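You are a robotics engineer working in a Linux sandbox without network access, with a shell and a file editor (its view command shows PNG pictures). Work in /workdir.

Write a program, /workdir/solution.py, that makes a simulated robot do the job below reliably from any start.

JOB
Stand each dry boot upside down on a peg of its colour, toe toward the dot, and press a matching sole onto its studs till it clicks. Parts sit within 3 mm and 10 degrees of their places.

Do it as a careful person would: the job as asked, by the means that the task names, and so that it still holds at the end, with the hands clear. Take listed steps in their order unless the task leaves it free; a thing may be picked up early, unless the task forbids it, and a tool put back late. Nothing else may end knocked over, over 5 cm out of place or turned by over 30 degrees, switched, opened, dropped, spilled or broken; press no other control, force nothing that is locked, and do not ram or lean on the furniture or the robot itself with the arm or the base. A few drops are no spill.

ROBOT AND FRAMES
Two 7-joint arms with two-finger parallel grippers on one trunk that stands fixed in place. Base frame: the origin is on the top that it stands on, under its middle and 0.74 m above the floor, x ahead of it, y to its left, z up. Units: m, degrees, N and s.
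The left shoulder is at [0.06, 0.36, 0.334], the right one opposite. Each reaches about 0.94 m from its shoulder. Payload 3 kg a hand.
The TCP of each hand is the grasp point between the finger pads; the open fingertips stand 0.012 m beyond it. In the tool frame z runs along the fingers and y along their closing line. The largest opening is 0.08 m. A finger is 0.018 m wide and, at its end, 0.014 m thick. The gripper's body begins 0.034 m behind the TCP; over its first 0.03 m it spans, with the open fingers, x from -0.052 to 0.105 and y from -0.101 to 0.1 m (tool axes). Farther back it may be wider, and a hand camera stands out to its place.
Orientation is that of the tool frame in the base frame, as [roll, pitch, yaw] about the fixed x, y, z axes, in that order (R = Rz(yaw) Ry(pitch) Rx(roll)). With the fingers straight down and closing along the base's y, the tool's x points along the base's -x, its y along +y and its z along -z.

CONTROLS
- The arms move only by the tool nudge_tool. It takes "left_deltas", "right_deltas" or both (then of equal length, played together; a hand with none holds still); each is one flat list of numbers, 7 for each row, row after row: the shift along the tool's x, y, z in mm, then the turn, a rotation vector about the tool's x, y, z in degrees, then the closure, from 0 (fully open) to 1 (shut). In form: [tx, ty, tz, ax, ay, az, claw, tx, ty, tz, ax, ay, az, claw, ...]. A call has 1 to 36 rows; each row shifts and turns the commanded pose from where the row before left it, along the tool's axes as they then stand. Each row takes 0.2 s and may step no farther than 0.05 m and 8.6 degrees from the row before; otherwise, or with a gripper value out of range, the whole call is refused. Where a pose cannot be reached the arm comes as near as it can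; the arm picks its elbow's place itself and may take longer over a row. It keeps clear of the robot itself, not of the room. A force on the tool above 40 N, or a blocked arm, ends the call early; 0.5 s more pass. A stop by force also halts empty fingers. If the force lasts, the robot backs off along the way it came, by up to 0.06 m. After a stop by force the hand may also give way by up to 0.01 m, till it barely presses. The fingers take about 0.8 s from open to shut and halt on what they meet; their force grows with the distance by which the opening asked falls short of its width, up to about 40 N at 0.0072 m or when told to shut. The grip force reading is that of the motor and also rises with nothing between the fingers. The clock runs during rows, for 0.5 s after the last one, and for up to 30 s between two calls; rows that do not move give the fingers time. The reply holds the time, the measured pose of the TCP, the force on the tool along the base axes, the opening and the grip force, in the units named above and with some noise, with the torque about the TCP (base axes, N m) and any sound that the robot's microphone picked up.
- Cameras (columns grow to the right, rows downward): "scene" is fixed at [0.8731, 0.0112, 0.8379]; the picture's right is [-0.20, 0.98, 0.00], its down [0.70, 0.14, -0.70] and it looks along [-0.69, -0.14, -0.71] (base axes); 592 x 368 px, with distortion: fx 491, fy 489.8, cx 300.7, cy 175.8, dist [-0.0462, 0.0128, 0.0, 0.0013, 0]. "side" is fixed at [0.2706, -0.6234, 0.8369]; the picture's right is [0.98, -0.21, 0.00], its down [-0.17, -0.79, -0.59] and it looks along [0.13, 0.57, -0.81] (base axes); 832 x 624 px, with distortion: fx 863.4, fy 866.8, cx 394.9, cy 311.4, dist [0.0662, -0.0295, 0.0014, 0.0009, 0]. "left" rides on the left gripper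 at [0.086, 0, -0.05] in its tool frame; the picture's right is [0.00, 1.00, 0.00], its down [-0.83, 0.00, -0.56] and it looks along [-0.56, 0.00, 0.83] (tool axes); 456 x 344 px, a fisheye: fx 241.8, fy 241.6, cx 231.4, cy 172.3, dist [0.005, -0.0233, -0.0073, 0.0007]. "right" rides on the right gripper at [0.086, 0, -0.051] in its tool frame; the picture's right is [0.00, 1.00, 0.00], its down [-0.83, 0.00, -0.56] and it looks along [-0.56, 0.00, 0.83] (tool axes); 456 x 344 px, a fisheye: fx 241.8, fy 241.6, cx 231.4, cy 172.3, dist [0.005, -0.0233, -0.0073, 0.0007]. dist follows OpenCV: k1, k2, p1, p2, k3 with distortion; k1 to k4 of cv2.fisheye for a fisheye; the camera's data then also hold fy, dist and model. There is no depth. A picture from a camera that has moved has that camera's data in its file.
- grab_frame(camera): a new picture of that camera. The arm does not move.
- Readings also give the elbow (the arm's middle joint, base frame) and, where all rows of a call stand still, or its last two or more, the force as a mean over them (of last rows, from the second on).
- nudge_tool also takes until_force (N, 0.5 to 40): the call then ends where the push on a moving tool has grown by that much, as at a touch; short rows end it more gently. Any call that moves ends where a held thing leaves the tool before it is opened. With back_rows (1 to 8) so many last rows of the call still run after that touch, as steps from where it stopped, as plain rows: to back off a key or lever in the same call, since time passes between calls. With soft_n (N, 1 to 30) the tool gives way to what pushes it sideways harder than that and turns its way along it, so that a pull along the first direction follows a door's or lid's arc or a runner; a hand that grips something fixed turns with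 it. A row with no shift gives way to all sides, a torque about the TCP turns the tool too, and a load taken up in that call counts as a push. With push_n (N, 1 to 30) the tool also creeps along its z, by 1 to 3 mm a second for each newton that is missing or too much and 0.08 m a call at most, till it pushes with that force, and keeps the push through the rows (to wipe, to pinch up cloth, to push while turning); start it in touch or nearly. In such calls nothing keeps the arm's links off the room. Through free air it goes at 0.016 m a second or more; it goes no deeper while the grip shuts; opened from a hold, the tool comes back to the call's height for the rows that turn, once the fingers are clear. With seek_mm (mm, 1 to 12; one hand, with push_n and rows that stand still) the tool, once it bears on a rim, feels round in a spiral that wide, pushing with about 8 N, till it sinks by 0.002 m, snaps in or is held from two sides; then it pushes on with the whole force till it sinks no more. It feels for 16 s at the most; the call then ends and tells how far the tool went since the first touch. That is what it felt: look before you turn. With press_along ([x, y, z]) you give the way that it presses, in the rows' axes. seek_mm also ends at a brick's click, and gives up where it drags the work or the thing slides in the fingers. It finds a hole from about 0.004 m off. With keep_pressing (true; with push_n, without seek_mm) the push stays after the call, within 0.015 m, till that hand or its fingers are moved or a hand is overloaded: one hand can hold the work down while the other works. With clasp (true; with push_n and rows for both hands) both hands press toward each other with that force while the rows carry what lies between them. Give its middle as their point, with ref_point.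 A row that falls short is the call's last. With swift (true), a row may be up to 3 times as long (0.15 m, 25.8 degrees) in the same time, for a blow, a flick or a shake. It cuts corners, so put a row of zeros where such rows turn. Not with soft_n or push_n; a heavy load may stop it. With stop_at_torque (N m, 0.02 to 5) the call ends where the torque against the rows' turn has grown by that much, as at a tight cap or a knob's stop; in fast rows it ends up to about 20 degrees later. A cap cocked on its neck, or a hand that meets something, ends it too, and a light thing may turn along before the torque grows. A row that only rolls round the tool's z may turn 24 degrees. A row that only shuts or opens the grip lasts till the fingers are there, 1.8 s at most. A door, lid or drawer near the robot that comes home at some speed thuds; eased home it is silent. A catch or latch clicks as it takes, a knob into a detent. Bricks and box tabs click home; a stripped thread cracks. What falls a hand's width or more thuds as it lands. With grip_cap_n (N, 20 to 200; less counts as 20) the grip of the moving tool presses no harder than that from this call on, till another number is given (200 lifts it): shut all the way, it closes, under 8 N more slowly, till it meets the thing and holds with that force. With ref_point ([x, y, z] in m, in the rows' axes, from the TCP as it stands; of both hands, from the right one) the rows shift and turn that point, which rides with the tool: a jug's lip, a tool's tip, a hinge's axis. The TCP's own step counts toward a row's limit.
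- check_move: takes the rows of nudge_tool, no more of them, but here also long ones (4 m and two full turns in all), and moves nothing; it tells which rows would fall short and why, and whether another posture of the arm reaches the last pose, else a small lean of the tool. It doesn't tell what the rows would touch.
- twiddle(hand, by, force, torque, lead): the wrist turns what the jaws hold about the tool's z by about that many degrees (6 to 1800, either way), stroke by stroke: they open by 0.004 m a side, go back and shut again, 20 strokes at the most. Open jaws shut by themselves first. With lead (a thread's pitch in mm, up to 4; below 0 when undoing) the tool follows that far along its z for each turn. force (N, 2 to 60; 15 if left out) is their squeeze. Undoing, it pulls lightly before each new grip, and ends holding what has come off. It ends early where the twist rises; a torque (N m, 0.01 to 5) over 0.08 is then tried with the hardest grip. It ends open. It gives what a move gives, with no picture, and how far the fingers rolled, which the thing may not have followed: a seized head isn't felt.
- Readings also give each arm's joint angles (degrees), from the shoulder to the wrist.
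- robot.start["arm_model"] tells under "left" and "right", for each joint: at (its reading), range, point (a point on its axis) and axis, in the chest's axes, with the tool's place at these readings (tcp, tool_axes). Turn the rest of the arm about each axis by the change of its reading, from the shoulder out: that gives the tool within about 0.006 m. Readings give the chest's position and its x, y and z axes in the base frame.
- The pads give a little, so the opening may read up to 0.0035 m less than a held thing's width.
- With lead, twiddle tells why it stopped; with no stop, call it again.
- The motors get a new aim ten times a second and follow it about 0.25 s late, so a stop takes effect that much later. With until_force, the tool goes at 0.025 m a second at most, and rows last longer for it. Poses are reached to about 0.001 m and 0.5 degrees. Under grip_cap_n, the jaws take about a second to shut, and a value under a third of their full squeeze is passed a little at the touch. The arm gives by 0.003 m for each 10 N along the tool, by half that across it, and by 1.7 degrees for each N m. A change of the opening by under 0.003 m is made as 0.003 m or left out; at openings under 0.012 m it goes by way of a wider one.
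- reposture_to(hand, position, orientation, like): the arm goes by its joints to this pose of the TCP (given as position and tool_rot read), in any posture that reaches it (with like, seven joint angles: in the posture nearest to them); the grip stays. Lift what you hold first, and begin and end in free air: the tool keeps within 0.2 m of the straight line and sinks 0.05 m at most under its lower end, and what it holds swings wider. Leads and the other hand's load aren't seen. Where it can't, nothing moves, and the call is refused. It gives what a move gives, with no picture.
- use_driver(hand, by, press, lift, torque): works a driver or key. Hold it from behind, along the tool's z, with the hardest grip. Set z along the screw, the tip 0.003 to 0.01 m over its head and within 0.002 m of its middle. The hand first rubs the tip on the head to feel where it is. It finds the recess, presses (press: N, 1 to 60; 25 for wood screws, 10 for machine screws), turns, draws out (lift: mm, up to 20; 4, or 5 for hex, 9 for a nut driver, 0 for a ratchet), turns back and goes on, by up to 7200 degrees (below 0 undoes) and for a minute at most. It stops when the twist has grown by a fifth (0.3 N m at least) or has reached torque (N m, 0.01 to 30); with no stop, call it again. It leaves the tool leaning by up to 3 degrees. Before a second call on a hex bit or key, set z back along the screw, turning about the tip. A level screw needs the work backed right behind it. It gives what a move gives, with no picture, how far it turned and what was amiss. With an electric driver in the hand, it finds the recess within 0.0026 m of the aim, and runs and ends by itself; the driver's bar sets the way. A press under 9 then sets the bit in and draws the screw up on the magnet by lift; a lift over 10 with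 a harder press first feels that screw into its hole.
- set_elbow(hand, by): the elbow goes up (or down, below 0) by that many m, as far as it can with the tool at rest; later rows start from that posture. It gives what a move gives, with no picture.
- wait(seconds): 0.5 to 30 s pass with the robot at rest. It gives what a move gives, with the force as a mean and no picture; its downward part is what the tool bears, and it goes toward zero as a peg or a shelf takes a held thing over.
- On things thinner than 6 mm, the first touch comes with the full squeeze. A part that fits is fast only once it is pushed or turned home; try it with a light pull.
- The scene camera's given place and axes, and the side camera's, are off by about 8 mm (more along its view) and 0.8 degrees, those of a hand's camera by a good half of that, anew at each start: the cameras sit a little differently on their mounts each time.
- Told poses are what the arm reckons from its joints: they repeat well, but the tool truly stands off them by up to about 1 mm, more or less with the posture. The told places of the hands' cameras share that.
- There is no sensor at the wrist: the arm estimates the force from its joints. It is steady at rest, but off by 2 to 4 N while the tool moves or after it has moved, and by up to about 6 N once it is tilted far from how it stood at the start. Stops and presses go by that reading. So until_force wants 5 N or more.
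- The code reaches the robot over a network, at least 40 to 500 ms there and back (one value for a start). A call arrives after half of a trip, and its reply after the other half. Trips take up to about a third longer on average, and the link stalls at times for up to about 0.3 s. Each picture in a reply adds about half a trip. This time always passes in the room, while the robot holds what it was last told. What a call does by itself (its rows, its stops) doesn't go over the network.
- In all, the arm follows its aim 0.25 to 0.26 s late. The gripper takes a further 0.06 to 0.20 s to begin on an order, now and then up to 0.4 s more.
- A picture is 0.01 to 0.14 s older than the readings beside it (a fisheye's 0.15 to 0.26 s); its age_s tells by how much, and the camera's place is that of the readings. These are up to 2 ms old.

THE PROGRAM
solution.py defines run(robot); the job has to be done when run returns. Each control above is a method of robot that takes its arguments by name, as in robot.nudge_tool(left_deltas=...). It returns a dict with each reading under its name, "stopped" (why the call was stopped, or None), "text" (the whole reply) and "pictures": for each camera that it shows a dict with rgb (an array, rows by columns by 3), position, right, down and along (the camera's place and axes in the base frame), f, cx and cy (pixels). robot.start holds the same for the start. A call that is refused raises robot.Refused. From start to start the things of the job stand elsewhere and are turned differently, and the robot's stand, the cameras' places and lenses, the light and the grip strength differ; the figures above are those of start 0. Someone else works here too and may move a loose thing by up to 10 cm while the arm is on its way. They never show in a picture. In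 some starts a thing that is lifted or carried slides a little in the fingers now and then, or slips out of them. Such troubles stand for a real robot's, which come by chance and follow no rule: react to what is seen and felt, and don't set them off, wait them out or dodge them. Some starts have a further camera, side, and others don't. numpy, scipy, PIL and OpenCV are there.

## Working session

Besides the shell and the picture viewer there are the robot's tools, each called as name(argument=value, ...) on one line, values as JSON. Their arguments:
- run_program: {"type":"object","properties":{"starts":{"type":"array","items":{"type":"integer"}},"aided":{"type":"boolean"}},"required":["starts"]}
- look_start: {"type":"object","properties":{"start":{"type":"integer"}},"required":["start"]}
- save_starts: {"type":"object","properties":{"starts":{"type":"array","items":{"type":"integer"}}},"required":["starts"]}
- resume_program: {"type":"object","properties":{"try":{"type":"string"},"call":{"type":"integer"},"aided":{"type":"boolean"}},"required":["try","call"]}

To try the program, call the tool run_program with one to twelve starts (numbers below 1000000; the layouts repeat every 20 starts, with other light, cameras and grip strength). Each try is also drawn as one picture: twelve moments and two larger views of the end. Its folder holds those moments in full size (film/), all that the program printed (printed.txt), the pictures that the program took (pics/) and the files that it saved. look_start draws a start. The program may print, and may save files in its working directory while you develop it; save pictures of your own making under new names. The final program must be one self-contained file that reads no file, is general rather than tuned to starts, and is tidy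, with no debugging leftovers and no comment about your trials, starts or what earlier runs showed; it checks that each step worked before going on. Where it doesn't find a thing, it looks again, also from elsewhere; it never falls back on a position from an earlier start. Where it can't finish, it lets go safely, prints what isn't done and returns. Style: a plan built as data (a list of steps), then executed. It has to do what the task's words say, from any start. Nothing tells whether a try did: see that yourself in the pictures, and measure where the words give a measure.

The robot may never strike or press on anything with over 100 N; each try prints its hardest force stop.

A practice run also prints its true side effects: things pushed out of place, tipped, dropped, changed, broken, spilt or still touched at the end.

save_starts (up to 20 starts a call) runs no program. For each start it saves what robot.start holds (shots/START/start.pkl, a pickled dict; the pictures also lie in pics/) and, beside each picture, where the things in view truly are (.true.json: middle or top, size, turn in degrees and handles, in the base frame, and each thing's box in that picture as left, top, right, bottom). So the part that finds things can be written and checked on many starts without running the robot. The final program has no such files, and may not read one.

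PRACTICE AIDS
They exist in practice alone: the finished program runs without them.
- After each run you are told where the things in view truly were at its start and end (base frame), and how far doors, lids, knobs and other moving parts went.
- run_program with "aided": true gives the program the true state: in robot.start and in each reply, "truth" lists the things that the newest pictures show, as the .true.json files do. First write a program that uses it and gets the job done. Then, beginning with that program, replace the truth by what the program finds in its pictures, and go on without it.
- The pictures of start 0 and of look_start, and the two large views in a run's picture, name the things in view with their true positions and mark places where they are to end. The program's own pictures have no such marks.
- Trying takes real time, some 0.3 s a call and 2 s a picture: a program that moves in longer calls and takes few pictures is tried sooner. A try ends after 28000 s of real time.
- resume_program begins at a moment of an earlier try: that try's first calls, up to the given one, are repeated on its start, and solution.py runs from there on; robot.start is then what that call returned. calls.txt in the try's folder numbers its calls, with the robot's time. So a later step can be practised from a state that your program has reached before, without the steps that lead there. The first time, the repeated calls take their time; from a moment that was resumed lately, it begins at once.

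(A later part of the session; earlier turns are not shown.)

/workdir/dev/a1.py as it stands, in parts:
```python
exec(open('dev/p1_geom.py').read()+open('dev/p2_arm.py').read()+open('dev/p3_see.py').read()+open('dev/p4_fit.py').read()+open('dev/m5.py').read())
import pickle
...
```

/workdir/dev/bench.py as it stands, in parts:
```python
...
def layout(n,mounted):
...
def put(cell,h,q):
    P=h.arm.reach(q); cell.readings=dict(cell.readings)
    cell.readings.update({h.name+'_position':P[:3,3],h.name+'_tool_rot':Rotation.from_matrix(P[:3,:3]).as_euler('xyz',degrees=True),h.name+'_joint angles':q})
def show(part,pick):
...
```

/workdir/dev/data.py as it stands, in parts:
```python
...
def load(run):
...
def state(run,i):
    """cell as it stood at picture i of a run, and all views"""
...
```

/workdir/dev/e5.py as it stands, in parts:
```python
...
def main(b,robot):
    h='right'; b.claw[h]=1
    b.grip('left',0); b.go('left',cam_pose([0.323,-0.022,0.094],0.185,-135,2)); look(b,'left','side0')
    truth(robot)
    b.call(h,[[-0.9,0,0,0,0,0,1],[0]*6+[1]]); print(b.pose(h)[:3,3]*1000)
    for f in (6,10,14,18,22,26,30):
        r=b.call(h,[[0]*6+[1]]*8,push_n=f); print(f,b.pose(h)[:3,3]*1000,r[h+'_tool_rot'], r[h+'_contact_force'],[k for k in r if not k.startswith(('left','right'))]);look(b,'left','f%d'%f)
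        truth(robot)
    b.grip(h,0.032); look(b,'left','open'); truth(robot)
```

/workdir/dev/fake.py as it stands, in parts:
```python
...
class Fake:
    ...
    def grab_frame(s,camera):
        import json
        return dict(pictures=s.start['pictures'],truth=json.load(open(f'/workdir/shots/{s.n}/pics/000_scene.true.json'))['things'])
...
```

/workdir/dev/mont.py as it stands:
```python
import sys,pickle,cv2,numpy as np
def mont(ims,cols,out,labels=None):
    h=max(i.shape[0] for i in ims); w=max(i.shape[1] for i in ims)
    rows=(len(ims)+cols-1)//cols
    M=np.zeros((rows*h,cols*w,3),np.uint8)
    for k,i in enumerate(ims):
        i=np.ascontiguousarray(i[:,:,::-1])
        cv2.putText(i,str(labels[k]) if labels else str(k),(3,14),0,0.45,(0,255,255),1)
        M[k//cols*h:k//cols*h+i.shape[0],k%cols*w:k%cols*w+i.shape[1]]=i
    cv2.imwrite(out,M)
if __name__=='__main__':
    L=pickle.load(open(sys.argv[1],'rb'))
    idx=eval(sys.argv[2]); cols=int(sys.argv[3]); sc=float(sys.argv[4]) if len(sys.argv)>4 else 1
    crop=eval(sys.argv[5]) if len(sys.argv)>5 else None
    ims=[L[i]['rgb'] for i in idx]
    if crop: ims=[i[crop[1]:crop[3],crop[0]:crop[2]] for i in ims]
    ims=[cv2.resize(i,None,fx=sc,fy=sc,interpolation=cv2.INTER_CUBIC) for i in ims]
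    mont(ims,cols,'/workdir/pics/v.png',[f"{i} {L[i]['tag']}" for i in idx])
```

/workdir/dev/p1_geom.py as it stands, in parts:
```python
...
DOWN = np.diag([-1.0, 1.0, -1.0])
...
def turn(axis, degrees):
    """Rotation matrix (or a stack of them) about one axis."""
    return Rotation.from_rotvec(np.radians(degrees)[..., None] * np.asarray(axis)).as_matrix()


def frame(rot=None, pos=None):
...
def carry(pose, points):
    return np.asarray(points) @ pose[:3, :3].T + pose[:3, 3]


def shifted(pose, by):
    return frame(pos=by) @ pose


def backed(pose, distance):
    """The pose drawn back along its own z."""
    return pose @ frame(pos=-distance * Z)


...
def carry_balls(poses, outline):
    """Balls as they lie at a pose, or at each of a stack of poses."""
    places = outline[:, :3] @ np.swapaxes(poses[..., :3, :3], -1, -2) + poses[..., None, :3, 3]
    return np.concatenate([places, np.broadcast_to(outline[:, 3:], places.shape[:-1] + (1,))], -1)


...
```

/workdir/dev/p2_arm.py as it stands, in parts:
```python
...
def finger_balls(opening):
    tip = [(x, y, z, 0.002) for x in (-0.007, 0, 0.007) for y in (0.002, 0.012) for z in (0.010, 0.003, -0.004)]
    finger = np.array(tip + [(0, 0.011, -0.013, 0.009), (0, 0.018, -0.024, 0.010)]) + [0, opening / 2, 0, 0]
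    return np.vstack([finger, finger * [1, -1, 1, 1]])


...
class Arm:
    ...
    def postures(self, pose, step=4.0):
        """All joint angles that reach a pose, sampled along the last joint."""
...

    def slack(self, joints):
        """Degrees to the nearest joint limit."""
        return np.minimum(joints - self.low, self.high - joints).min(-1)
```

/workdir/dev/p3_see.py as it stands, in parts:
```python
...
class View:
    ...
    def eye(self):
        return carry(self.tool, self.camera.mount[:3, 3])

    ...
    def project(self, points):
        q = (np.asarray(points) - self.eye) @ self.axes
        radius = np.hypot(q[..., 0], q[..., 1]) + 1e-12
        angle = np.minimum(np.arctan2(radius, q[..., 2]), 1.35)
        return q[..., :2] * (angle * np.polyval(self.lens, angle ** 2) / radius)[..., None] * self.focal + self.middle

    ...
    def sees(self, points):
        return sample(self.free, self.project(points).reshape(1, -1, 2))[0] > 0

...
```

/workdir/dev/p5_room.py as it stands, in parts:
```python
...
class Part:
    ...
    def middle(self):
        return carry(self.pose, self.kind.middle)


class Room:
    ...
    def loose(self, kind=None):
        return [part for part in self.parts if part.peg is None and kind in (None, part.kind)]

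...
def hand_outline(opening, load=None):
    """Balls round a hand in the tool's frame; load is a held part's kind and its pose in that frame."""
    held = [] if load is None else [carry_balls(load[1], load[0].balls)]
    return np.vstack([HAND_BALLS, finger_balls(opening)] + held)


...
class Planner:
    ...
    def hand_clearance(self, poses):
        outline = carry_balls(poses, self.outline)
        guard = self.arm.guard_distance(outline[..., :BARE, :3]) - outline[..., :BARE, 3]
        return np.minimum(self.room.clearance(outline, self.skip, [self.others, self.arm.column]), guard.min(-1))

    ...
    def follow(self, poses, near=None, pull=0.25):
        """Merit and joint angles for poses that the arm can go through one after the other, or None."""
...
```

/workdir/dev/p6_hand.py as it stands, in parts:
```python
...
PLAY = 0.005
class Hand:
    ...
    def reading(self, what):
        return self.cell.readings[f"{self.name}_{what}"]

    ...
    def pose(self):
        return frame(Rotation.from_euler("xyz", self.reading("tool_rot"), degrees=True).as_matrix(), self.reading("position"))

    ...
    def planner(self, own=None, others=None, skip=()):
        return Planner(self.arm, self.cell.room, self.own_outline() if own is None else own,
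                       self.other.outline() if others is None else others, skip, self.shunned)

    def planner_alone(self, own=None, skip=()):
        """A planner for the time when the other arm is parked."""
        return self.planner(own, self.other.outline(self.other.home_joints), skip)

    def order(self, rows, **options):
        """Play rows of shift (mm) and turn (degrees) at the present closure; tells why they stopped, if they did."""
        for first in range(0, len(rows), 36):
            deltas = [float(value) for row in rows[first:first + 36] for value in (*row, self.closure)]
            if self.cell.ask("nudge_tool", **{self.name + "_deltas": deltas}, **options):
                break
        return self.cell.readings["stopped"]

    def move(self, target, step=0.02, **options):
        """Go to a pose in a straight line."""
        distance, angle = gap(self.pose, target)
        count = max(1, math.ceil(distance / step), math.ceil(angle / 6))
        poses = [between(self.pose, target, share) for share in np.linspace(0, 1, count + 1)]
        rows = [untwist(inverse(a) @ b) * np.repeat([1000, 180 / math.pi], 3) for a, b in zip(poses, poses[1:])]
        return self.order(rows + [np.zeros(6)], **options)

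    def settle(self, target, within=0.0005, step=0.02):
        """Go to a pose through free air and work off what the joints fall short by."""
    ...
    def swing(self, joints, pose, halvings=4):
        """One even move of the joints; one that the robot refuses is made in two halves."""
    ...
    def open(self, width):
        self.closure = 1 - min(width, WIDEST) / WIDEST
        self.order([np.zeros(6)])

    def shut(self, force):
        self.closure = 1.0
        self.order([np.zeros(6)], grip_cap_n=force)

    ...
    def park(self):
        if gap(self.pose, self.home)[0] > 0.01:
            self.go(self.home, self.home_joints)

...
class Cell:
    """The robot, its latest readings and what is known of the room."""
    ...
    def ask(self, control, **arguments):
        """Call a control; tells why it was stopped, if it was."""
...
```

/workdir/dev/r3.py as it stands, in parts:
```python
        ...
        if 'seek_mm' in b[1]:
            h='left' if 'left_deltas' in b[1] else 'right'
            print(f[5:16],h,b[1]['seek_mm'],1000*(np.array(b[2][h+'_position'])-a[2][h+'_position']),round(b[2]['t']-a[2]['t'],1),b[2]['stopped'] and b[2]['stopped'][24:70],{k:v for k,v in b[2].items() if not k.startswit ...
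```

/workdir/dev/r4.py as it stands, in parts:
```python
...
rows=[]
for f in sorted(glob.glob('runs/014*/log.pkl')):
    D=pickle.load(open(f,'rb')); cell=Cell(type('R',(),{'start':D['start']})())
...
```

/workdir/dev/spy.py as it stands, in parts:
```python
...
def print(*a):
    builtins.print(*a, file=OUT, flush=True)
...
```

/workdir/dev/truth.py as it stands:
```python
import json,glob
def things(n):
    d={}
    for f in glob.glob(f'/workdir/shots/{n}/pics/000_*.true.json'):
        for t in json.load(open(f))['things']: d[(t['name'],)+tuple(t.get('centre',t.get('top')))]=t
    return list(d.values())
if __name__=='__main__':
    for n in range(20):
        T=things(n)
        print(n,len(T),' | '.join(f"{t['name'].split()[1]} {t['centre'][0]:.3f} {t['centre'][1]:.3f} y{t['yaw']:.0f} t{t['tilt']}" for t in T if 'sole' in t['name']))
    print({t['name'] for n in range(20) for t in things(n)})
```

```bash
cd /workdir; grep -n -A6 "0.316\|0.315\|0.317" runs/014_start1/trace.txt | grep -v refused | head -30; cat > dev/b2.py <<'E'
exec(open('/workdir/dev/bench.py').read())
for n,xy in ((1,(0.2,-0.316)),(3,(0.111,-0.011)),(15,(0.123,0.013)),(16,(0.099,0.234)),(16,(0.147,0.038)),(19,(0.128,0.009)),(0,(0.122,-0.217))):
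  for mounted in (True,False):
    cell=layout(n,mounted); room=cell.room
    p=min(room.loose(),key=lambda p:np.linalg.norm(p.middle[:2]-xy)); k=p.kind; out=[]
    for (axis,width),sign,tilt,skew in itertools.product(((Y,k.width),(X,k.length)),(1,-1),range(-60,61,10),(0,15,-15,30,-30)):
        if axis is X and abs(skew)>15: continue
        along=turn(axis,tilt)@-Z; rot=turn(Z,skew)@np.c_[np.cross(sign*axis,along),sign*axis,along]
        w=width/math.cos(math.radians(skew))+(0.018*abs(math.tan(math.radians(skew))) if axis is Y else 0)
        t=p.pose@frame(rot,[0,0,0]); own=hand_outline(w+2*PLAY)
        low=(carry_balls(t,own[29:])[:,2]-own[29:,3]).min(); t=shifted(t,(0.001-low+p.pose[2,3])*Z)
        for h in cell.hands:
            pl=h.planner_alone(own[:29],[p]); 
            body=min(pl.hand_clearance(backed(t,b)) for b in (0,0.02,0.04))
            pl=h.planner_alone(own,[p]); al=min(pl.hand_clearance(backed(t,b)) for b in (0,0.02,0.04))
            if al>0:
                r=pl.follow([backed(t,0.04),t,shifted(t,0.06*Z)])
                out.append((h.name[0],'YX'[axis is X]+'+-'[sign<0],tilt,skew,round(body*1000),r and round(r[0])))
    print(n,xy,mounted,len(out),sorted([o for o in out if o[-1]],key=lambda o:-o[-1]+abs(o[3])-min(o[4],10)*2)[:7],flush=True)
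E
python3 dev/b2.py
```

```text
62:  607 85 marks [1.   0.82] [-0.316  0.417 -0.276]
63-  614 85 boot down [ 0.273 -0.353 -0.245] [1.9, 0.3, 0.3]
64-  622 87 in place blue boot 0.53 [ 1.5  0.2  0.5  0.2 -2.8  1. ]
65-  631 89 plan brown sole 0.95 [ 0.215 -0.063  0.004] [0. 0. 1.] ('left', 264, 0, (False, 2))
66-  638 90 pick 1 0.92 0.85 [-0.21  0.52  0.4   0.    0.01  0.28]
67-  649 91 hold left brown sole 0.9 [-0.2   0.   -0.07  0.1   0.31  0.21]
68-  656 93 hold left brown sole 0.92 [ 0.86  0.03  0.84 -0.29  0.53 -0.12]
--
87:  705 96 plan brown sole 0.95 [ 0.199 -0.316  0.004] [0. 0. 1.] None
88-  705 96 relocate right 225 11 0.02
89-  719 97 pick 1 0.94 0.84 [ 0.25 -0.71  0.21  0.   -0.    0.7 ]
90-  732 98 hold right brown sole 0.91 [-0.17 -0.09  0.24  0.15 -0.78  0.17]
91-  754 100 plan brown sole 0.89 [ 0.428 -0.226  0.013] [0. 0. 1.] ('right', 263, 0, (False, 3))
92-  764 102 pick 2 0.85 0.87 [ 0.02 -0.19  0.41 -0.    0.    0.89]
93-  773 103 hold right brown sole 0.88 [ 0.12 -0.17 -0.06 -0.01 -0.09 -0.05]
--
124:  1004 129 not at black sole [ 0.315 -0.146  0.02 ]
125-  1019 131 plan black sole 0.84 [ 0.429 -0.19   0.013] [0. 0. 1.] ('right', 264, 0, (False, 0))
126-  1031 133 pick 2 0.77 0.65 [ 0.27 -0.7   0.38 -0.    0.01  0.6 ]
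127-  1042 134 hold right black sole 0.91 [ 0.28 -0.24 -0.04 -0.   -0.06  0.43]
128-  1049 136 hold right black sole 0.92 [ 0.16 -0.24  0.13  0.15 -0.2   0.45]
129-  1049 136 in place blue boot 0.58 [ 1.1  1.2 -1.   1.2 -3.3  0.6]
130-  1049 136 studs [-3.8 -0.2] [17.5 -0.1]
1 (0.2, -0.316) True 7 [('l', 'Y+', -30, -15, 1, 211), ('l', 'Y+', -20, 30, 1, 224), ('r', 'Y+', -20, 0, 0, 187), ('l', 'Y+', -30, -30, 1, 199), ('r', 'Y+', -20, 30, 1, 190)]
1 (0.2, -0.316) False 5 [('l', 'Y+', -30, -15, 1, 211), ('r', 'Y+', -20, 0, 0, 187), ('l', 'Y+', -30, -30, 1, 199)]
3 (0.111, -0.011) True 0 []
3 (0.111, -0.011) False 0 []
15 (0.123, 0.013) True 4 [('r', 'X+', 20, -15, 1, 267), ('l', 'X+', 20, -15, 1, 266), ('l', 'X+', 10, -15, 3, 255), ('r', 'X+', 10, -15, 3, 226)]
15 (0.123, 0.013) False 6 [('r', 'X+', 20, -15, 1, 267), ('l', 'X+', 20, -15, 1, 266), ('l', 'X+', 10, -15, 3, 255), ('r', 'Y-', 10, -30, 5, 252), ('l', 'Y-', 10, -30, 5, 242), ('r', 'X+', 10, -15, 3, 226)]
16 (0.099, 0.234) True 0 []
16 (0.099, 0.234) False 0 []
16 (0.147, 0.038) True 2 [('l', 'Y+', -10, -30, 4, 218)]
16 (0.147, 0.038) False 18 [('r', 'Y-', 0, 0, 6, 257), ('r', 'Y-', 10, 0, 4, 259), ('l', 'Y-', 10, 0, 4, 248), ('r', 'Y-', 0, -15, 5, 257), ('l', 'Y-', 0, 0, 6, 239), ('r', 'Y-', 10, -15, 4, 258), ('l', 'Y-', -10, 15, 1, 258)]
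19 (0.128, 0.009) True 0 []
19 (0.128, 0.009) False 4 [('l', 'Y+', -10, -30, 5, 255), ('l', 'Y-', -10, -30, 4, 255), ('r', 'Y+', -10, -30, 5, 243), ('r', 'Y-', -10, -30, 4, 229)]
0 (0.122, -0.217) True 12 [('l', 'X+', -20, 0, 6, 237), ('l', 'X+', -20, -15, 10, 234), ('l', 'X+', -30, 0, 1, 217), ('l', 'X+', -30, 15, 1, 222), ('l', 'X+', -30, -15, 1, 222), ('r', 'X+', -20, 0, 6, 190), ('l', 'X-', -40, 15, 4, 202)]
0 (0.122, -0.217) False 12 [('l', 'X+', -20, 0, 6, 237), ('l', 'X+', -20, -15, 10, 234), ('l', 'X+', -30, 0, 1, 217), ('l', 'X+', -30, 15, 1, 222), ('l', 'X+', -30, -15, 1, 222), ('r', 'X+', -20, 0, 6, 190), ('l', 'X-', -40, 15, 4, 202)]
```

```bash
cd /workdir; cat > dev/b3.py <<'E'
exec(open('/workdir/dev/bench.py').read())
rots=np.array([turn(turn(Z,d)@X,t)@turn(Z,y)@DOWN for y in range(0,360,15) for t,d in [(0,0)]+list(itertools.product((12,24,36),range(0,360,45)))])
own=hand_outline(0.0); F=own[29:]
low=np.array([(F[:,:3]@r.T)[(F[:,:3]@r.T)[:,2].argmin()] for r in rots])-0.002*Z
for n,xy in ((1,(0.2,-0.316)),(3,(0.111,-0.011)),(15,(0.123,0.013)),(16,(0.099,0.234)),(16,(0.147,0.038)),(19,(0.128,0.009))):
    cell=layout(n,True); room=cell.room
    p=min(room.loose(),key=lambda p:np.linalg.norm(p.middle[:2]-xy)); k=p.kind
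    pl=cell.hands[0].planner(own[:29],np.zeros((0,4)),[p]); s=f'{n} {xy}\n   press'
    for x in (-0.012,0,0.014):
        c=carry(p.pose,[x,0,0.0104 if x<0 else 0.0071]); P=np.array([frame(r,c-l) for r,l in zip(rots,low)]); cl=np.minimum(pl.hand_clearance(P),pl.hand_clearance(backed(P,0.03)))
        s+=f' {cl.max()*1000:.0f}({(cl>0.004).sum()})'
    s+='\n   push '
    for d in range(0,360,30):
        u=turn(Z,d)@X; ext=(carry(p.pose,k.hulls[0])-p.middle)@-u
        back=np.array([((F[:,:3]@r.T)@u)[(F[:,:3]@r.T)[:,2]<l[2]+0.012].max()+0.002 for r,l in zip(rots,low)])
        P=np.array([frame(r,p.middle*[1,1,0]-u*(ext.max()+0.003+b)+(0.0015-l[2])*Z) for r,l,b in zip(rots,low,back)])
        cl=np.min([pl.hand_clearance(backed(P,0.03))]+[pl.hand_clearance(frame(pos=u*a)@P) for a in (0,0.02,0.04)],0)
        s+=f' {d}:{cl.max()*1000:.0f}({(cl>0.004).sum()})'
    print(s,flush=True)
E
python3 dev/b3.py
```

```text
1 (0.2, -0.316)
   press 15(21) 7(6) 1(0)
   push  0:-7(0) 30:-6(0) 60:1(0) 90:2(0) 120:6(2) 150:4(1) 180:4(0) 210:6(1) 240:6(1) 270:7(2) 300:2(0) 330:1(0)
3 (0.111, -0.011)
   press 7(1) 4(0) 5(1)
   push  0:-7(0) 30:-5(0) 60:-2(0) 90:-2(0) 120:-5(0) 150:-6(0) 180:-7(0) 210:-9(0) 240:-10(0) 270:-9(0) 300:-4(0) 330:-2(0)
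15 (0.123, 0.013)
   press 4(0) 3(0) 10(6)
   push  0:-5(0) 30:-5(0) 60:-4(0) 90:-2(0) 120:-6(0) 150:-7(0) 180:-7(0) 210:-6(0) 240:3(0) 270:5(1) 300:4(0) 330:-5(0)
16 (0.099, 0.234)
   press 5(2) -1(0) -2(0)
   push  0:-0(0) 30:-0(0) 60:-0(0) 90:-4(0) 120:-7(0) 150:-4(0) 180:-3(0) 210:-3(0) 240:-14(0) 270:-21(0) 300:-16(0) 330:-12(0)
16 (0.147, 0.038)
   press 6(2) 7(4) 5(1)
   push  0:-7(0) 30:-9(0) 60:-8(0) 90:-2(0) 120:-2(0) 150:-3(0) 180:-2(0) 210:-2(0) 240:-2(0) 270:6(1) 300:0(0) 330:-2(0)
19 (0.128, 0.009)
   press 6(3) 6(1) -0(0)
   push  0:-6(0) 30:-10(0) 60:-8(0) 90:-3(0) 120:-5(0) 150:-6(0) 180:-8(0) 210:-7(0) 240:-9(0) 270:-3(0) 300:-4(0) 330:-4(0)
```

```bash
cd /workdir; cat > dev/t4.py <<'E'
exec(open('/workdir/dev/data.py').read())
ims=[]
for run in ('014_start3',):
    cell,V=state(run,96)
    c=np.array([0.04,0,0.07]); sc=[]
    for i,v in enumerate(V):
        if v.sees(c+0.03*np.vstack([np.eye(3),-np.eye(3)])).all(): sc.append((np.linalg.norm(v.eye-c),i))
    used=[]
    for d,i in sorted(sc):
        v=V[i]
        if all(np.linalg.norm(v.eye-e)>0.07 for e in used) and len(ims)<6:
            used.append(v.eye); im=cv2.resize((255*(v.rgb/255)**0.8).astype(np.uint8),None,fx=1.4,fy=1.4,interpolation=cv2.INTER_CUBIC)
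            mid,half=np.array([-0.027,0,0.093]),np.array([0.104,0.029,0.014])
            C=[mid+half*s for s in itertools.product((1,-1),repeat=3)]
            for a,b in itertools.combinations(C,2):
                if np.count_nonzero(a-b)==1: cv2.polylines(im,[np.round(v.project(np.linspace(a,b,12))*1.4+0.2).astype(np.int32)],False,(255,0,0),1)
            for z in (0,0.08):
                t=np.linspace(0,6.3,40); cv2.polylines(im,[np.round(v.project(np.c_[0.051*np.cos(t),0.051*np.sin(t),z+0*t])*1.4).astype(np.int32)],False,(0,255,0),1)
            print(i,v.eye.round(2)); ims.append(im)
cv2.imwrite('pics/v.png',np.vstack([np.hstack(ims[:3]),np.hstack(ims[3:6])])[...,::-1])
E
python3 dev/t4.py
```

```text
92 [0.05 0.04 0.14]
93 [ 0.06 -0.    0.21]
39 [ 0.39 -0.05  0.11]
5 [ 0.4  -0.15  0.26]
1 [0.4  0.16 0.26]Traceback (most recent call last):
  File "/workdir/dev/t4.py", line 20, in <module>
    cv2.imwrite('pics/v.png',np.vstack([np.hstack(ims[:3]),np.hstack(ims[3:6])])[...,::-1])
                             ~~~~~~~~~^^^^^^^^^^^^^^^^^^^^^^^^^^^^^^^^^^^^^^^^^^
    return _nx.concatenate(arrs, 0, dtype=dtype, casting=casting)
           ~~~~~~~~~~~~~~~^^^^^^^^^^^^^^^^^^^^^^^^^^^^^^^^^^^^^^^
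ValueError: all the input array dimensions except for the concatenation axis must match exactly, but along dimension 1, the array at index 0 has size 1914 and the array at index 1 has size 1276
```

View /workdir/pics/v.png

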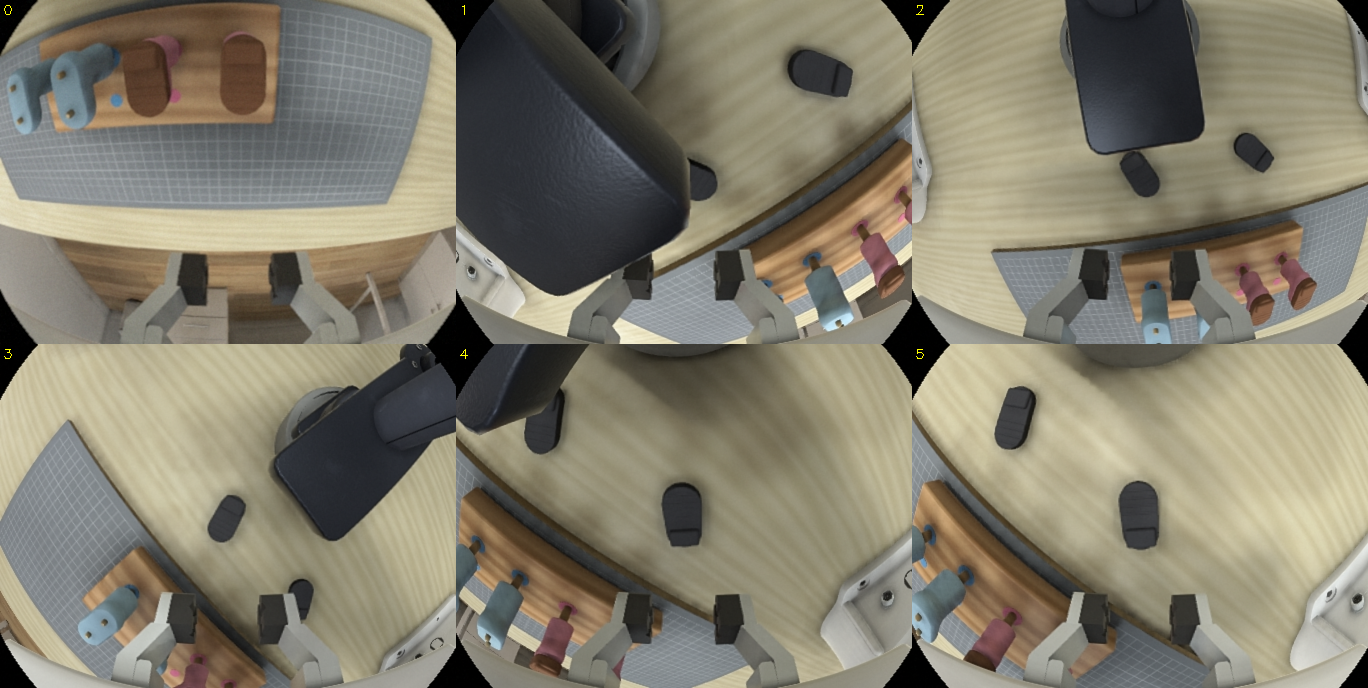

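```bash
cd /workdir; sed -i 's/if v.sees(c+0.03\*np.vstack(\[np.eye(3),-np.eye(3)\])).all()/if v.sees(c+0.012*np.vstack([np.eye(3),-np.eye(3)])).all()/; s/^cv2.imwrite/ims+=[ims[0]*0]*6\ncv2.imwrite/' dev/t4.py; python3 dev/t4.py
```

```text
92 [0.05 0.04 0.14]
93 [ 0.06 -0.    0.21]
39 [ 0.39 -0.05  0.11]
5 [ 0.4  -0.15  0.26]
1 [0.4  0.16 0.26]
```

View /workdir/pics/v.png

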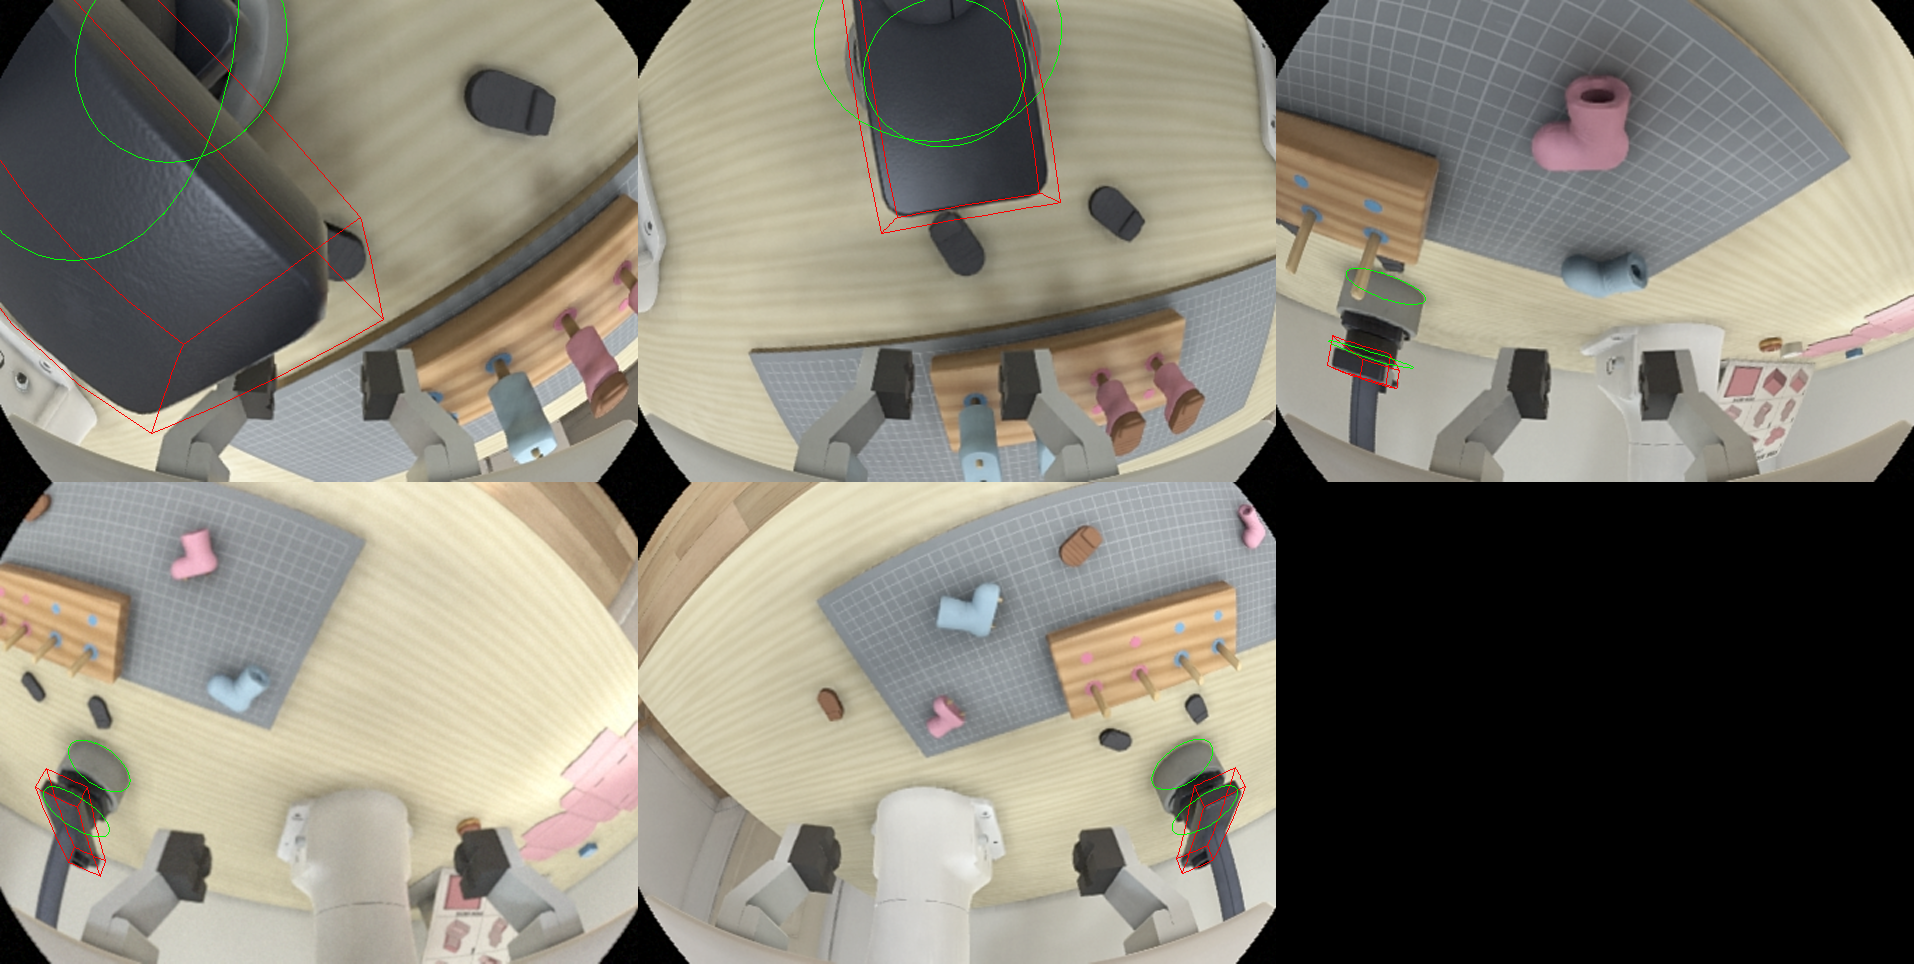

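```bash
cd /workdir; cat > dev/x3.py <<'E'

np.set_printoptions(precision=4, suppress=True, linewidth=200)
def TRACE(*a): pass
def run(robot):
    cell = Cell(robot); L, R = cell.hands; hand = L
    R.park(); hand.shut(200)
    def truth(near):
        hand.cell.ask('wait', seconds=0.5)
        T = robot.grab_frame(camera='left')['truth']
        return min((t for t in T if 'sole' in t['name']), key=lambda t: np.linalg.norm(np.array(t['centre'][:2]) - near))
    T = [t for t in robot.start['truth'] if 'sole' in t['name']]
    t = max(T, key=lambda t: t['centre'][1]); print(t)
    F = finger_balls(0.0)
    for k, (x, tilt, lean, force, way) in enumerate([(0.008, 0, 0, 6, 90), (-0.013, 0, 0, 4, 270), (0.013, 24, 0, 6, 90), (-0.013, 24, 90, 6, 270), (0.013, 24, 135, 8, 60), (-0.013, 30, 270, 8, 240), (0.0, 12, 200, 5, 90), (0.014, 24, 45, 3, 270)]):
        pose = frame(turn(Z, t['yaw'] - 90), [*t['centre'][:2], 0])
        rot = turn(turn(Z, lean) @ X, tilt) @ DOWN
        pts = F[:, :3] @ rot.T; low = pts[pts[:, 2] < pts[:, 2].min() + 0.0005].mean(0) - 0.002 * Z
        c = carry(pose, [x, 0, 0.0104 if -0.019 < x < -0.008 else 0.0071])
        tool = frame(rot, c - low)
        up = shifted(tool, 0.12 * Z); q = hand.planner().postures(up, hand.joints)[0][0]
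        hand.swing(q, up)
        hand.settle(shifted(tool, 0.003 * Z))
        f0 = hand.reading('contact_force')
        hand.order([np.zeros(6)] * 5, push_n=force, press_along=(rot.T @ -Z).tolist())
        d0 = hand.pose[:3, 3] - tool[:3, 3]; f1 = hand.reading('contact_force')
        u = turn(Z, way) @ X
        hand.order([np.r_[rot.T @ u * 4, 0, 0, 0]] * 12, push_n=force, press_along=(rot.T @ -Z).tolist())
        d1 = hand.pose[:3, 3] - tool[:3, 3]; f2 = hand.reading('contact_force'); st = cell.readings['stopped']
        hand.move(shifted(hand.pose, 0.06 * Z), 0.01)
        n = truth(np.array(t['centre'][:2]) + 0.03 * u[:2])
        print(k, (x, tilt, lean, force, way), d0 * 1000, d1 * 1000, f0, f1, f2, st, '| sole', (np.array(n['centre']) - t['centre']) * 1000, n['yaw'] - t['yaw'], n['tilt'])
        t = n
E
cd dev; cat p1_geom.py p2_arm.py p3_see.py p4_fit.py p5_room.py p6_hand.py x3.py > ../solution.py
```

```text
(no output)
```

run_program(starts=[6,11], aided=true)

```text
start 6: the program ran to its end; ended at 167 s after 74 calls; force stops 0; side effects: none; picture: runs/017_start6/film.png
truly, at the start (base frame, m): dry blue boot middle [0.322, -0.154, 0.02], turned 17.0 degrees; dry blue boot middle [0.416, 0.188, 0.02], turned -120.0 degrees; dry pink boot middle [0.418, -0.086, 0.018], turned 66.0 degrees; dry pink boot middle [0.328, 0.253, 0.018], turned 106.0 degrees; large black sole middle [0.33, 0.344, 0.006], turned 127.0 degrees; large black sole middle [0.204, -0.063, 0.006], turned -122.0 degrees; small brown sole middle [0.389, 0.404, 0.006], turned -31.0 degrees; small brown sole middle [0.413, 0.028, 0.015], turned 130.0 degrees; small work board middle [0.375, 0.05, 0.005], turned 90.0 degrees; peg block middle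 [0.327, 0.05, 0.04], turned 90.0 degrees
truly, at the end (base frame, m): dry blue boot middle [0.322, -0.154, 0.02], turned 17.0 degrees; dry blue boot middle [0.416, 0.188, 0.02], turned -120.0 degrees; dry pink boot middle [0.418, -0.086, 0.018], turned 66.0 degrees; dry pink boot middle [0.328, 0.253, 0.018], turned 106.0 degrees; large black sole middle [0.33, 0.344, 0.006], turned 127.0 degrees; large black sole middle [0.204, -0.063, 0.006], turned -122.0 degrees; small brown sole middle [0.39, 0.446, 0.006], turned -33.0 degrees; small brown sole middle [0.413, 0.028, 0.015], turned 130.0 degrees; small work board middle [0.375, 0.05, 0.005], turned 90.0 degrees; peg block middle [0.327, 0.05, 0.04], turned 90.0 degrees; clay doughnut middle [0.21, -0.53, 0.009], turned -90.0 degrees; charm tin middle [0.2, -0.62, 0.01], turned 80.0 degrees
{'name': 'small brown sole', 'centre': [0.389, 0.404, 0.006], 'size': [0.02, 0.037, 0.011], 'yaw': -31.0, 'tilt': 0, 'foot_top_z': [0.0, 0.011]}
0 (0.008, 0, 0, 6, 90) [-0.2797 -0.3427  4.1   ] [-0.2797 46.8573  4.2   ] [-3.3, 2.6, 17.5] [-1.2, 1.0, 6.2] [-1.4, -3.6, 6.2] None | sole [ 0. 43.  0.] 0.0 0
1 (-0.013, 0, 0, 4, 270) [ 0.6045 -0.6432  0.8   ] [  0.1045 -48.1432   0.9   ] [-1.5, -0.2, -0.1] [-3.3, -0.1, 4.9] [-0.6, 2.1, 3.6] None | sole [ -1. -42.   0.] 0.0 0
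2 (0.013, 24, 0, 6, 90) [-0.2045 -0.152   0.8837] [ 0.0955 47.548   0.9837] [-1.2, -0.6, 0.2] [-2.4, -0.9, 5.9] [-1.8, -2.7, 4.2] None | sole [ 0. 45.  0.] -1.0 0
3 (-0.013, 24, 90, 6, 270) [1.0385 0.1754 1.4174] [  0.0385 -47.4246   1.4174] [-0.9, -1.7, 0.2] [-3.5, -1.5, 6.8] [0.4, 2.1, 3.2] None | sole [  0. -45.   0.] -1.0 0
4 (0.013, 24, 135, 8, 60) [0.1829 0.0053 0.6   ] [25.6829 41.3053  0.5   ] [-0.1, -1.2, 2.1] [-1.8, -2.9, 7.5] [-1.9, -3.9, 7.1] None | sole [25. 41.  0.] 0.0 0
5 (-0.013, 30, 270, 8, 240) [-0.8425 -0.1027  1.4397] [-23.7425 -41.3027   1.6397] [-1.3, 1.1, 0.4] [-0.8, 1.7, 3.8] [0.1, 4.3, 7.3] None | sole [-22. -40.   0.] 1.0 0
6 (0.0, 12, 200, 5, 90) [ 0.2043 -0.0099  1.3252] [-0.4957 47.5901  1.3252] [-1.6, 0.2, 1.4] [-1.2, -0.6, 4.5] [-1.3, -2.6, 4.1] None | sole [-1. 47.  0.] 2.0 0
7 (0.014, 24, 45, 3, 270) [ 0.2026 -0.1783  2.1   ] [ -0.0974 -47.4783  -5.5   ] [-1.0, 0.0, 1.8] [-0.4, -0.6, 0.9] [-0.1, 0.9, 0.5] None | sole [ 0. -7.  0.] -3.0 0

start 11: the program crashed; ended at 24 s after 13 calls; force stops 2, the hardest at 52 N; side effects: none; picture: runs/017_start11/film.png
truly, at the start (base frame, m): dry blue boot middle [0.272, -0.154, 0.02], turned 17.0 degrees; dry blue boot middle [0.366, 0.188, 0.02], turned -120.0 degrees; dry pink boot middle [0.368, -0.086, 0.018], turned 66.0 degrees; dry pink boot middle [0.278, 0.253, 0.018], turned 107.0 degrees; large black sole middle [0.31, 0.369, 0.006], turned -99.0 degrees; large black sole middle [0.431, -0.189, 0.012], turned -150.0 degrees; small brown sole middle [0.236, 0.175, 0.015], turned 16.0 degrees; small brown sole middle [0.387, 0.007, 0.015], turned 21.0 degrees; small work board middle [0.325, 0.05, 0.005], turned 90.0 degrees; peg block middle [0.277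, 0.05, 0.04], turned 90.0 degrees
truly, at the end (base frame, m): dry blue boot middle [0.272, -0.154, 0.02], turned 17.0 degrees; dry blue boot middle [0.366, 0.188, 0.02], turned -120.0 degrees; dry pink boot middle [0.368, -0.086, 0.018], turned 66.0 degrees; dry pink boot middle [0.278, 0.253, 0.018], turned 107.0 degrees; large black sole middle [0.307, 0.37, 0.006], turned -99.0 degrees; large black sole middle [0.431, -0.189, 0.012], turned -150.0 degrees; small brown sole middle [0.236, 0.175, 0.015], turned 16.0 degrees; small brown sole middle [0.387, 0.007, 0.015], turned 21.0 degrees; peg block middle [0.277, 0.05, 0.04], turned 90.0 degrees; small work board middle [0.325, 0.05, 0.005], turned 90.0 degrees; clay doughnut middle [0.16, -0.53, 0.009], turned -90.0 degrees
{'name': 'large black sole', 'centre': [0.31, 0.369, 0.006], 'size': [0.024, 0.044, 0.011], 'yaw': -99.0, 'tilt': 0, 'foot_top_z': [0.0, 0.011]}
0 (0.008, 0, 0, 6, 90) [ 0.0015 -0.7515  1.4   ] [0.3015 6.8485 2.1   ] [-2.5, -0.9, 0.5] [0.4, -0.9, 0.6] [0.6, 1.1, 2.3] stopped in row 4 (left hand): the force on the tool passed its limit at 52 N (the readings are from after the stop); the commanded pose is now the measured one | sole [-3.  1.  0.] 0.0 0
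Traceback (most recent call last):
  File "solution.py", line 984, in run
    up = shifted(tool, 0.12 * Z); q = hand.planner().postures(up, hand.joints)[0][0]
                                      ~~~~~~~~~~~~~~~~~~~~~~~~~~~~~~~~~~~~~~~~~~~^^^
IndexError: index 0 is out of bounds for axis 0 with size 0
```

```bash
cd /workdir; cat runs/017_start11/calls.txt | cut -c1-250; cat > dev/t5.py <<'E'
exec(open('/workdir/dev/bench.py').read())
cell=layout(11,False); h=cell.hands[0]
for z in (0.14,0.08,0.02):
    q,m=h.planner().postures(frame(DOWN,[0.302,0.37,z+0.003]))
    print(z,len(q)); print(np.c_[q,m][:3].round())
q=h.arm.postures(frame(DOWN,[0.302,0.37,0.02])); print(q[::4].round())
E
python3 dev/t5.py
```

```text
1 3.1 s reposture_to
2 4.5 s nudge_tool
3 8.9 s reposture_to
4 13.9 s nudge_tool
5 14.8 s nudge_tool
6 15.6 s nudge_tool
7 17.1 s nudge_tool
8 18.2 s nudge_tool
9 19.4 s nudge_tool
10 20.7 s nudge_tool
11 22.7 s nudge_tool
12 23.9 s wait
13 24.1 s grab_frame
0.14 0
[]
0.08 66
[[ -41.   13.   48.  155.  150.  -19. -145.  213.]
 [ -43.   13.   50.  155.  148.  -19. -143.  213.]
 [ -45.   13.   52.  156.  146.  -19. -141.  213.]]
0.02 90
[[  -2.   19.   16.  158.  125.   -6. -113.  221.]
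 [  -2.   19.   16.  158.  124.   -6. -111.  221.]
 [  -3.   19.   16.  157.  127.   -6. -115.  220.]]
[[ 128.  -37. -120.  167.   77.  -32.  -73.]
 [ 145.  -23. -133.  171.   67.  -18.  -57.]
 [-156.  -20.  141.  174.  -54.  -15.   39.]
 [-147.  -25.  131.  170.  -70.  -20.   55.]
 [ -52.   37.   60.  167.   77.  -32.  -73.]
 [ -35.   23.   47.  171.   67.  -18.  -57.]
 [  24.   20.  -39.  174.  -54.  -15.   39.]
 [  33.   25.  -49.  170.  -70.  -20.   55.]
 [-132.  -19.  153.  165.  103.    8.  -81.]
 [ -79.  -51.  115.  169.  106.   47.  -65.]
 [ -55.  -92.  121.  173.  121.   88.  -49.]
 [  65.  -67. -115.  170. -110.   63.   55.]
 [ 105.  -24. -134.  166. -102.   17.   71.]
 [  -3.   22.    6.  151.  163.   -8. -161.]
 [  -3.   21.   10.  152.  151.   -7. -145.]
 [  -2.   21.   13.  155.  138.   -7. -129.]
 [   0.   20.   13.  158.  126.   -5. -113.]
 [   9.   18.    7.  161.  113.   -2.  -97.]
 [  48.   19.  -27.  165.  103.    8.  -81.]
 [ 101.   51.  -65.  169.  106.   47.  -65.]
 [ 125.   92.  -59.  173.  121.   88.  -49.]
 [-115.   67.   65.  170. -110.   63.   55.]
 [ -75.   24.   46.  166. -102.   17.   71.]
 [ -21.   17.   -1.  162. -109.   -0.   87.]
 [  -7.   19.  -12.  159. -121.   -5.  103.]]
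```

```bash
cd /workdir; python3 - <<'E'
p='dev/p2_arm.py'; s=open(p).read()
s=s.replace('''    def slack(self, joints):''','''    def agility(self, joints):
        """How freely the tool can be moved in its worst direction; nought in a singular posture."""
        chain = np.stack(self.chain(joints), -3)
        axes = np.einsum("...jab,jb->...ja", chain[..., :3, :3], self.axis)
        points = np.einsum("...jab,jb->...ja", chain[..., :3, :3], self.point) + chain[..., :3, 3]
        tip = (chain[..., 6, :, :] @ self.tool)[..., None, :3, 3]
        return np.linalg.svd(np.concatenate([np.cross(axes, tip - points), 0.3 * axes], -1), compute_uv=False)[..., -1]

    def slack(self, joints):''')
open(p,'w').write(s)
E
cat > dev/t6.py <<'E'
exec(open('/workdir/dev/bench.py').read())
cell=layout(11,False); A=dict(left=cell.hands[0].arm,right=cell.hands[1].arm)
for q in ([-41,13,48,155,150,-19,-145],[-2,19,16,158,125,-6,-113],[-52,37,60,167,77,-32,-73],[48,19,-27,165,103,8,-81],[3,17,1,151,-5,57,-1],[70,18,0,146,0,16,49]):
    print(q,A['left'].agility(np.array(q,float)).round(3))
rows=[]
for f in sorted(glob.glob('runs/014*/log.pkl')):
    D=pickle.load(open(f,'rb')); last=D['start']
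    for name,kw,r in D['calls']:
        if name=='nudge_tool' and r:
            h='left' if 'left_deltas' in kw else 'right'; d=np.array(kw[h+'_deltas']).reshape(-1,7)
            q0,q1=np.array(last[h+'_joint angles']),np.array(r[h+'_joint angles'])
            if np.abs(d[:,:3]).sum()>15:
                want=np.linalg.norm(d[:,:3].sum(0)); got=1000*np.linalg.norm(np.subtract(r[h+'_position'],last[h+'_position']))
                rows.append((min(A[h].agility(q0),A[h].agility(q1)),np.abs(q1-q0).max()/want*10,want-got,bool(r['stopped']),np.linalg.norm(r[h+'_contact_force']),*q1))
        if r and name!='grab_frame': last=r
R=np.array(rows); R=R[R[:,0].argsort()]; print(len(R),np.percentile(R[:,0],[0,5,25,50,75,100]))
print((R[:14]*([1000]+[1]*11)).round(1))
E
python3 dev/t6.py
```

```text
[-41, 13, 48, 155, 150, -19, -145] 0.044
[-2, 19, 16, 158, 125, -6, -113] 0.023
[-52, 37, 60, 167, 77, -32, -73] 0.043
[48, 19, -27, 165, 103, 8, -81] 0.037
[3, 17, 1, 151, -5, 57, -1] 0.166
[70, 18, 0, 146, 0, 16, 49] 0.082
467 [0.0151 0.0448 0.0668 0.0876 0.1097 0.1696]
[[  15.1    4.    -0.     0.     3.     0.1   19.3    1.6  145.6 -113.5  -10.3   71.2]
 [  16.5    5.5   -0.2    0.     4.9  -85.7   27.5  110.9  166.    94.3   28.7 -156.7]
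 [  20.     6.6    0.3    0.     1.7   36.7   -5.5    5.3  172.1  130.3    1.4 -133.9]
 [  20.2    2.5   -0.3    0.     1.2   32.     8.8   -1.1  165.4  156.2    8.9 -171.3]
 [  22.     2.6   -0.5    0.     2.8  -12.4   10.7   20.6  154.9 -135.3  -12.6   69.9]
 [  23.1    8.1    0.2    0.     2.2   50.2   -5.    17.8  172.2  113.4    4.2 -119.8]
 [  26.1    6.2    0.     0.     0.9  -10.4   26.5   13.3  141.4 -118.9   -4.8   75.3]
 [  27.     7.9    0.4    0.     1.9   60.2   18.3   15.3  158.   132.1   -6.3 -106.2]
 [  27.1    3.8   -0.5    0.     1.5   52.2   10.4    4.8  162.2  148.9    7.3 -166.9]
 [  27.8    2.3    0.2    0.     2.1    1.    13.6   17.2  149.5 -138.2  -13.3   81.8]
 [  28.6    3.     0.3    0.     1.1  -24.9   23.3   31.   153.  -140.1   -2.    69.5]
 [  31.7    2.5    0.7    0.     3.    -9.6   24.    26.8  148.3 -142.1   -3.5   81.5]
 [  34.7    4.7   -0.     0.     3.1  109.7   12.1  -72.5  152.7  118.3   56.7  -61. ]
 [  34.7    7.1   -0.8    0.     1.7   24.7   12.8   46.3  157.   146.3  -16.7 -126.3]]
```

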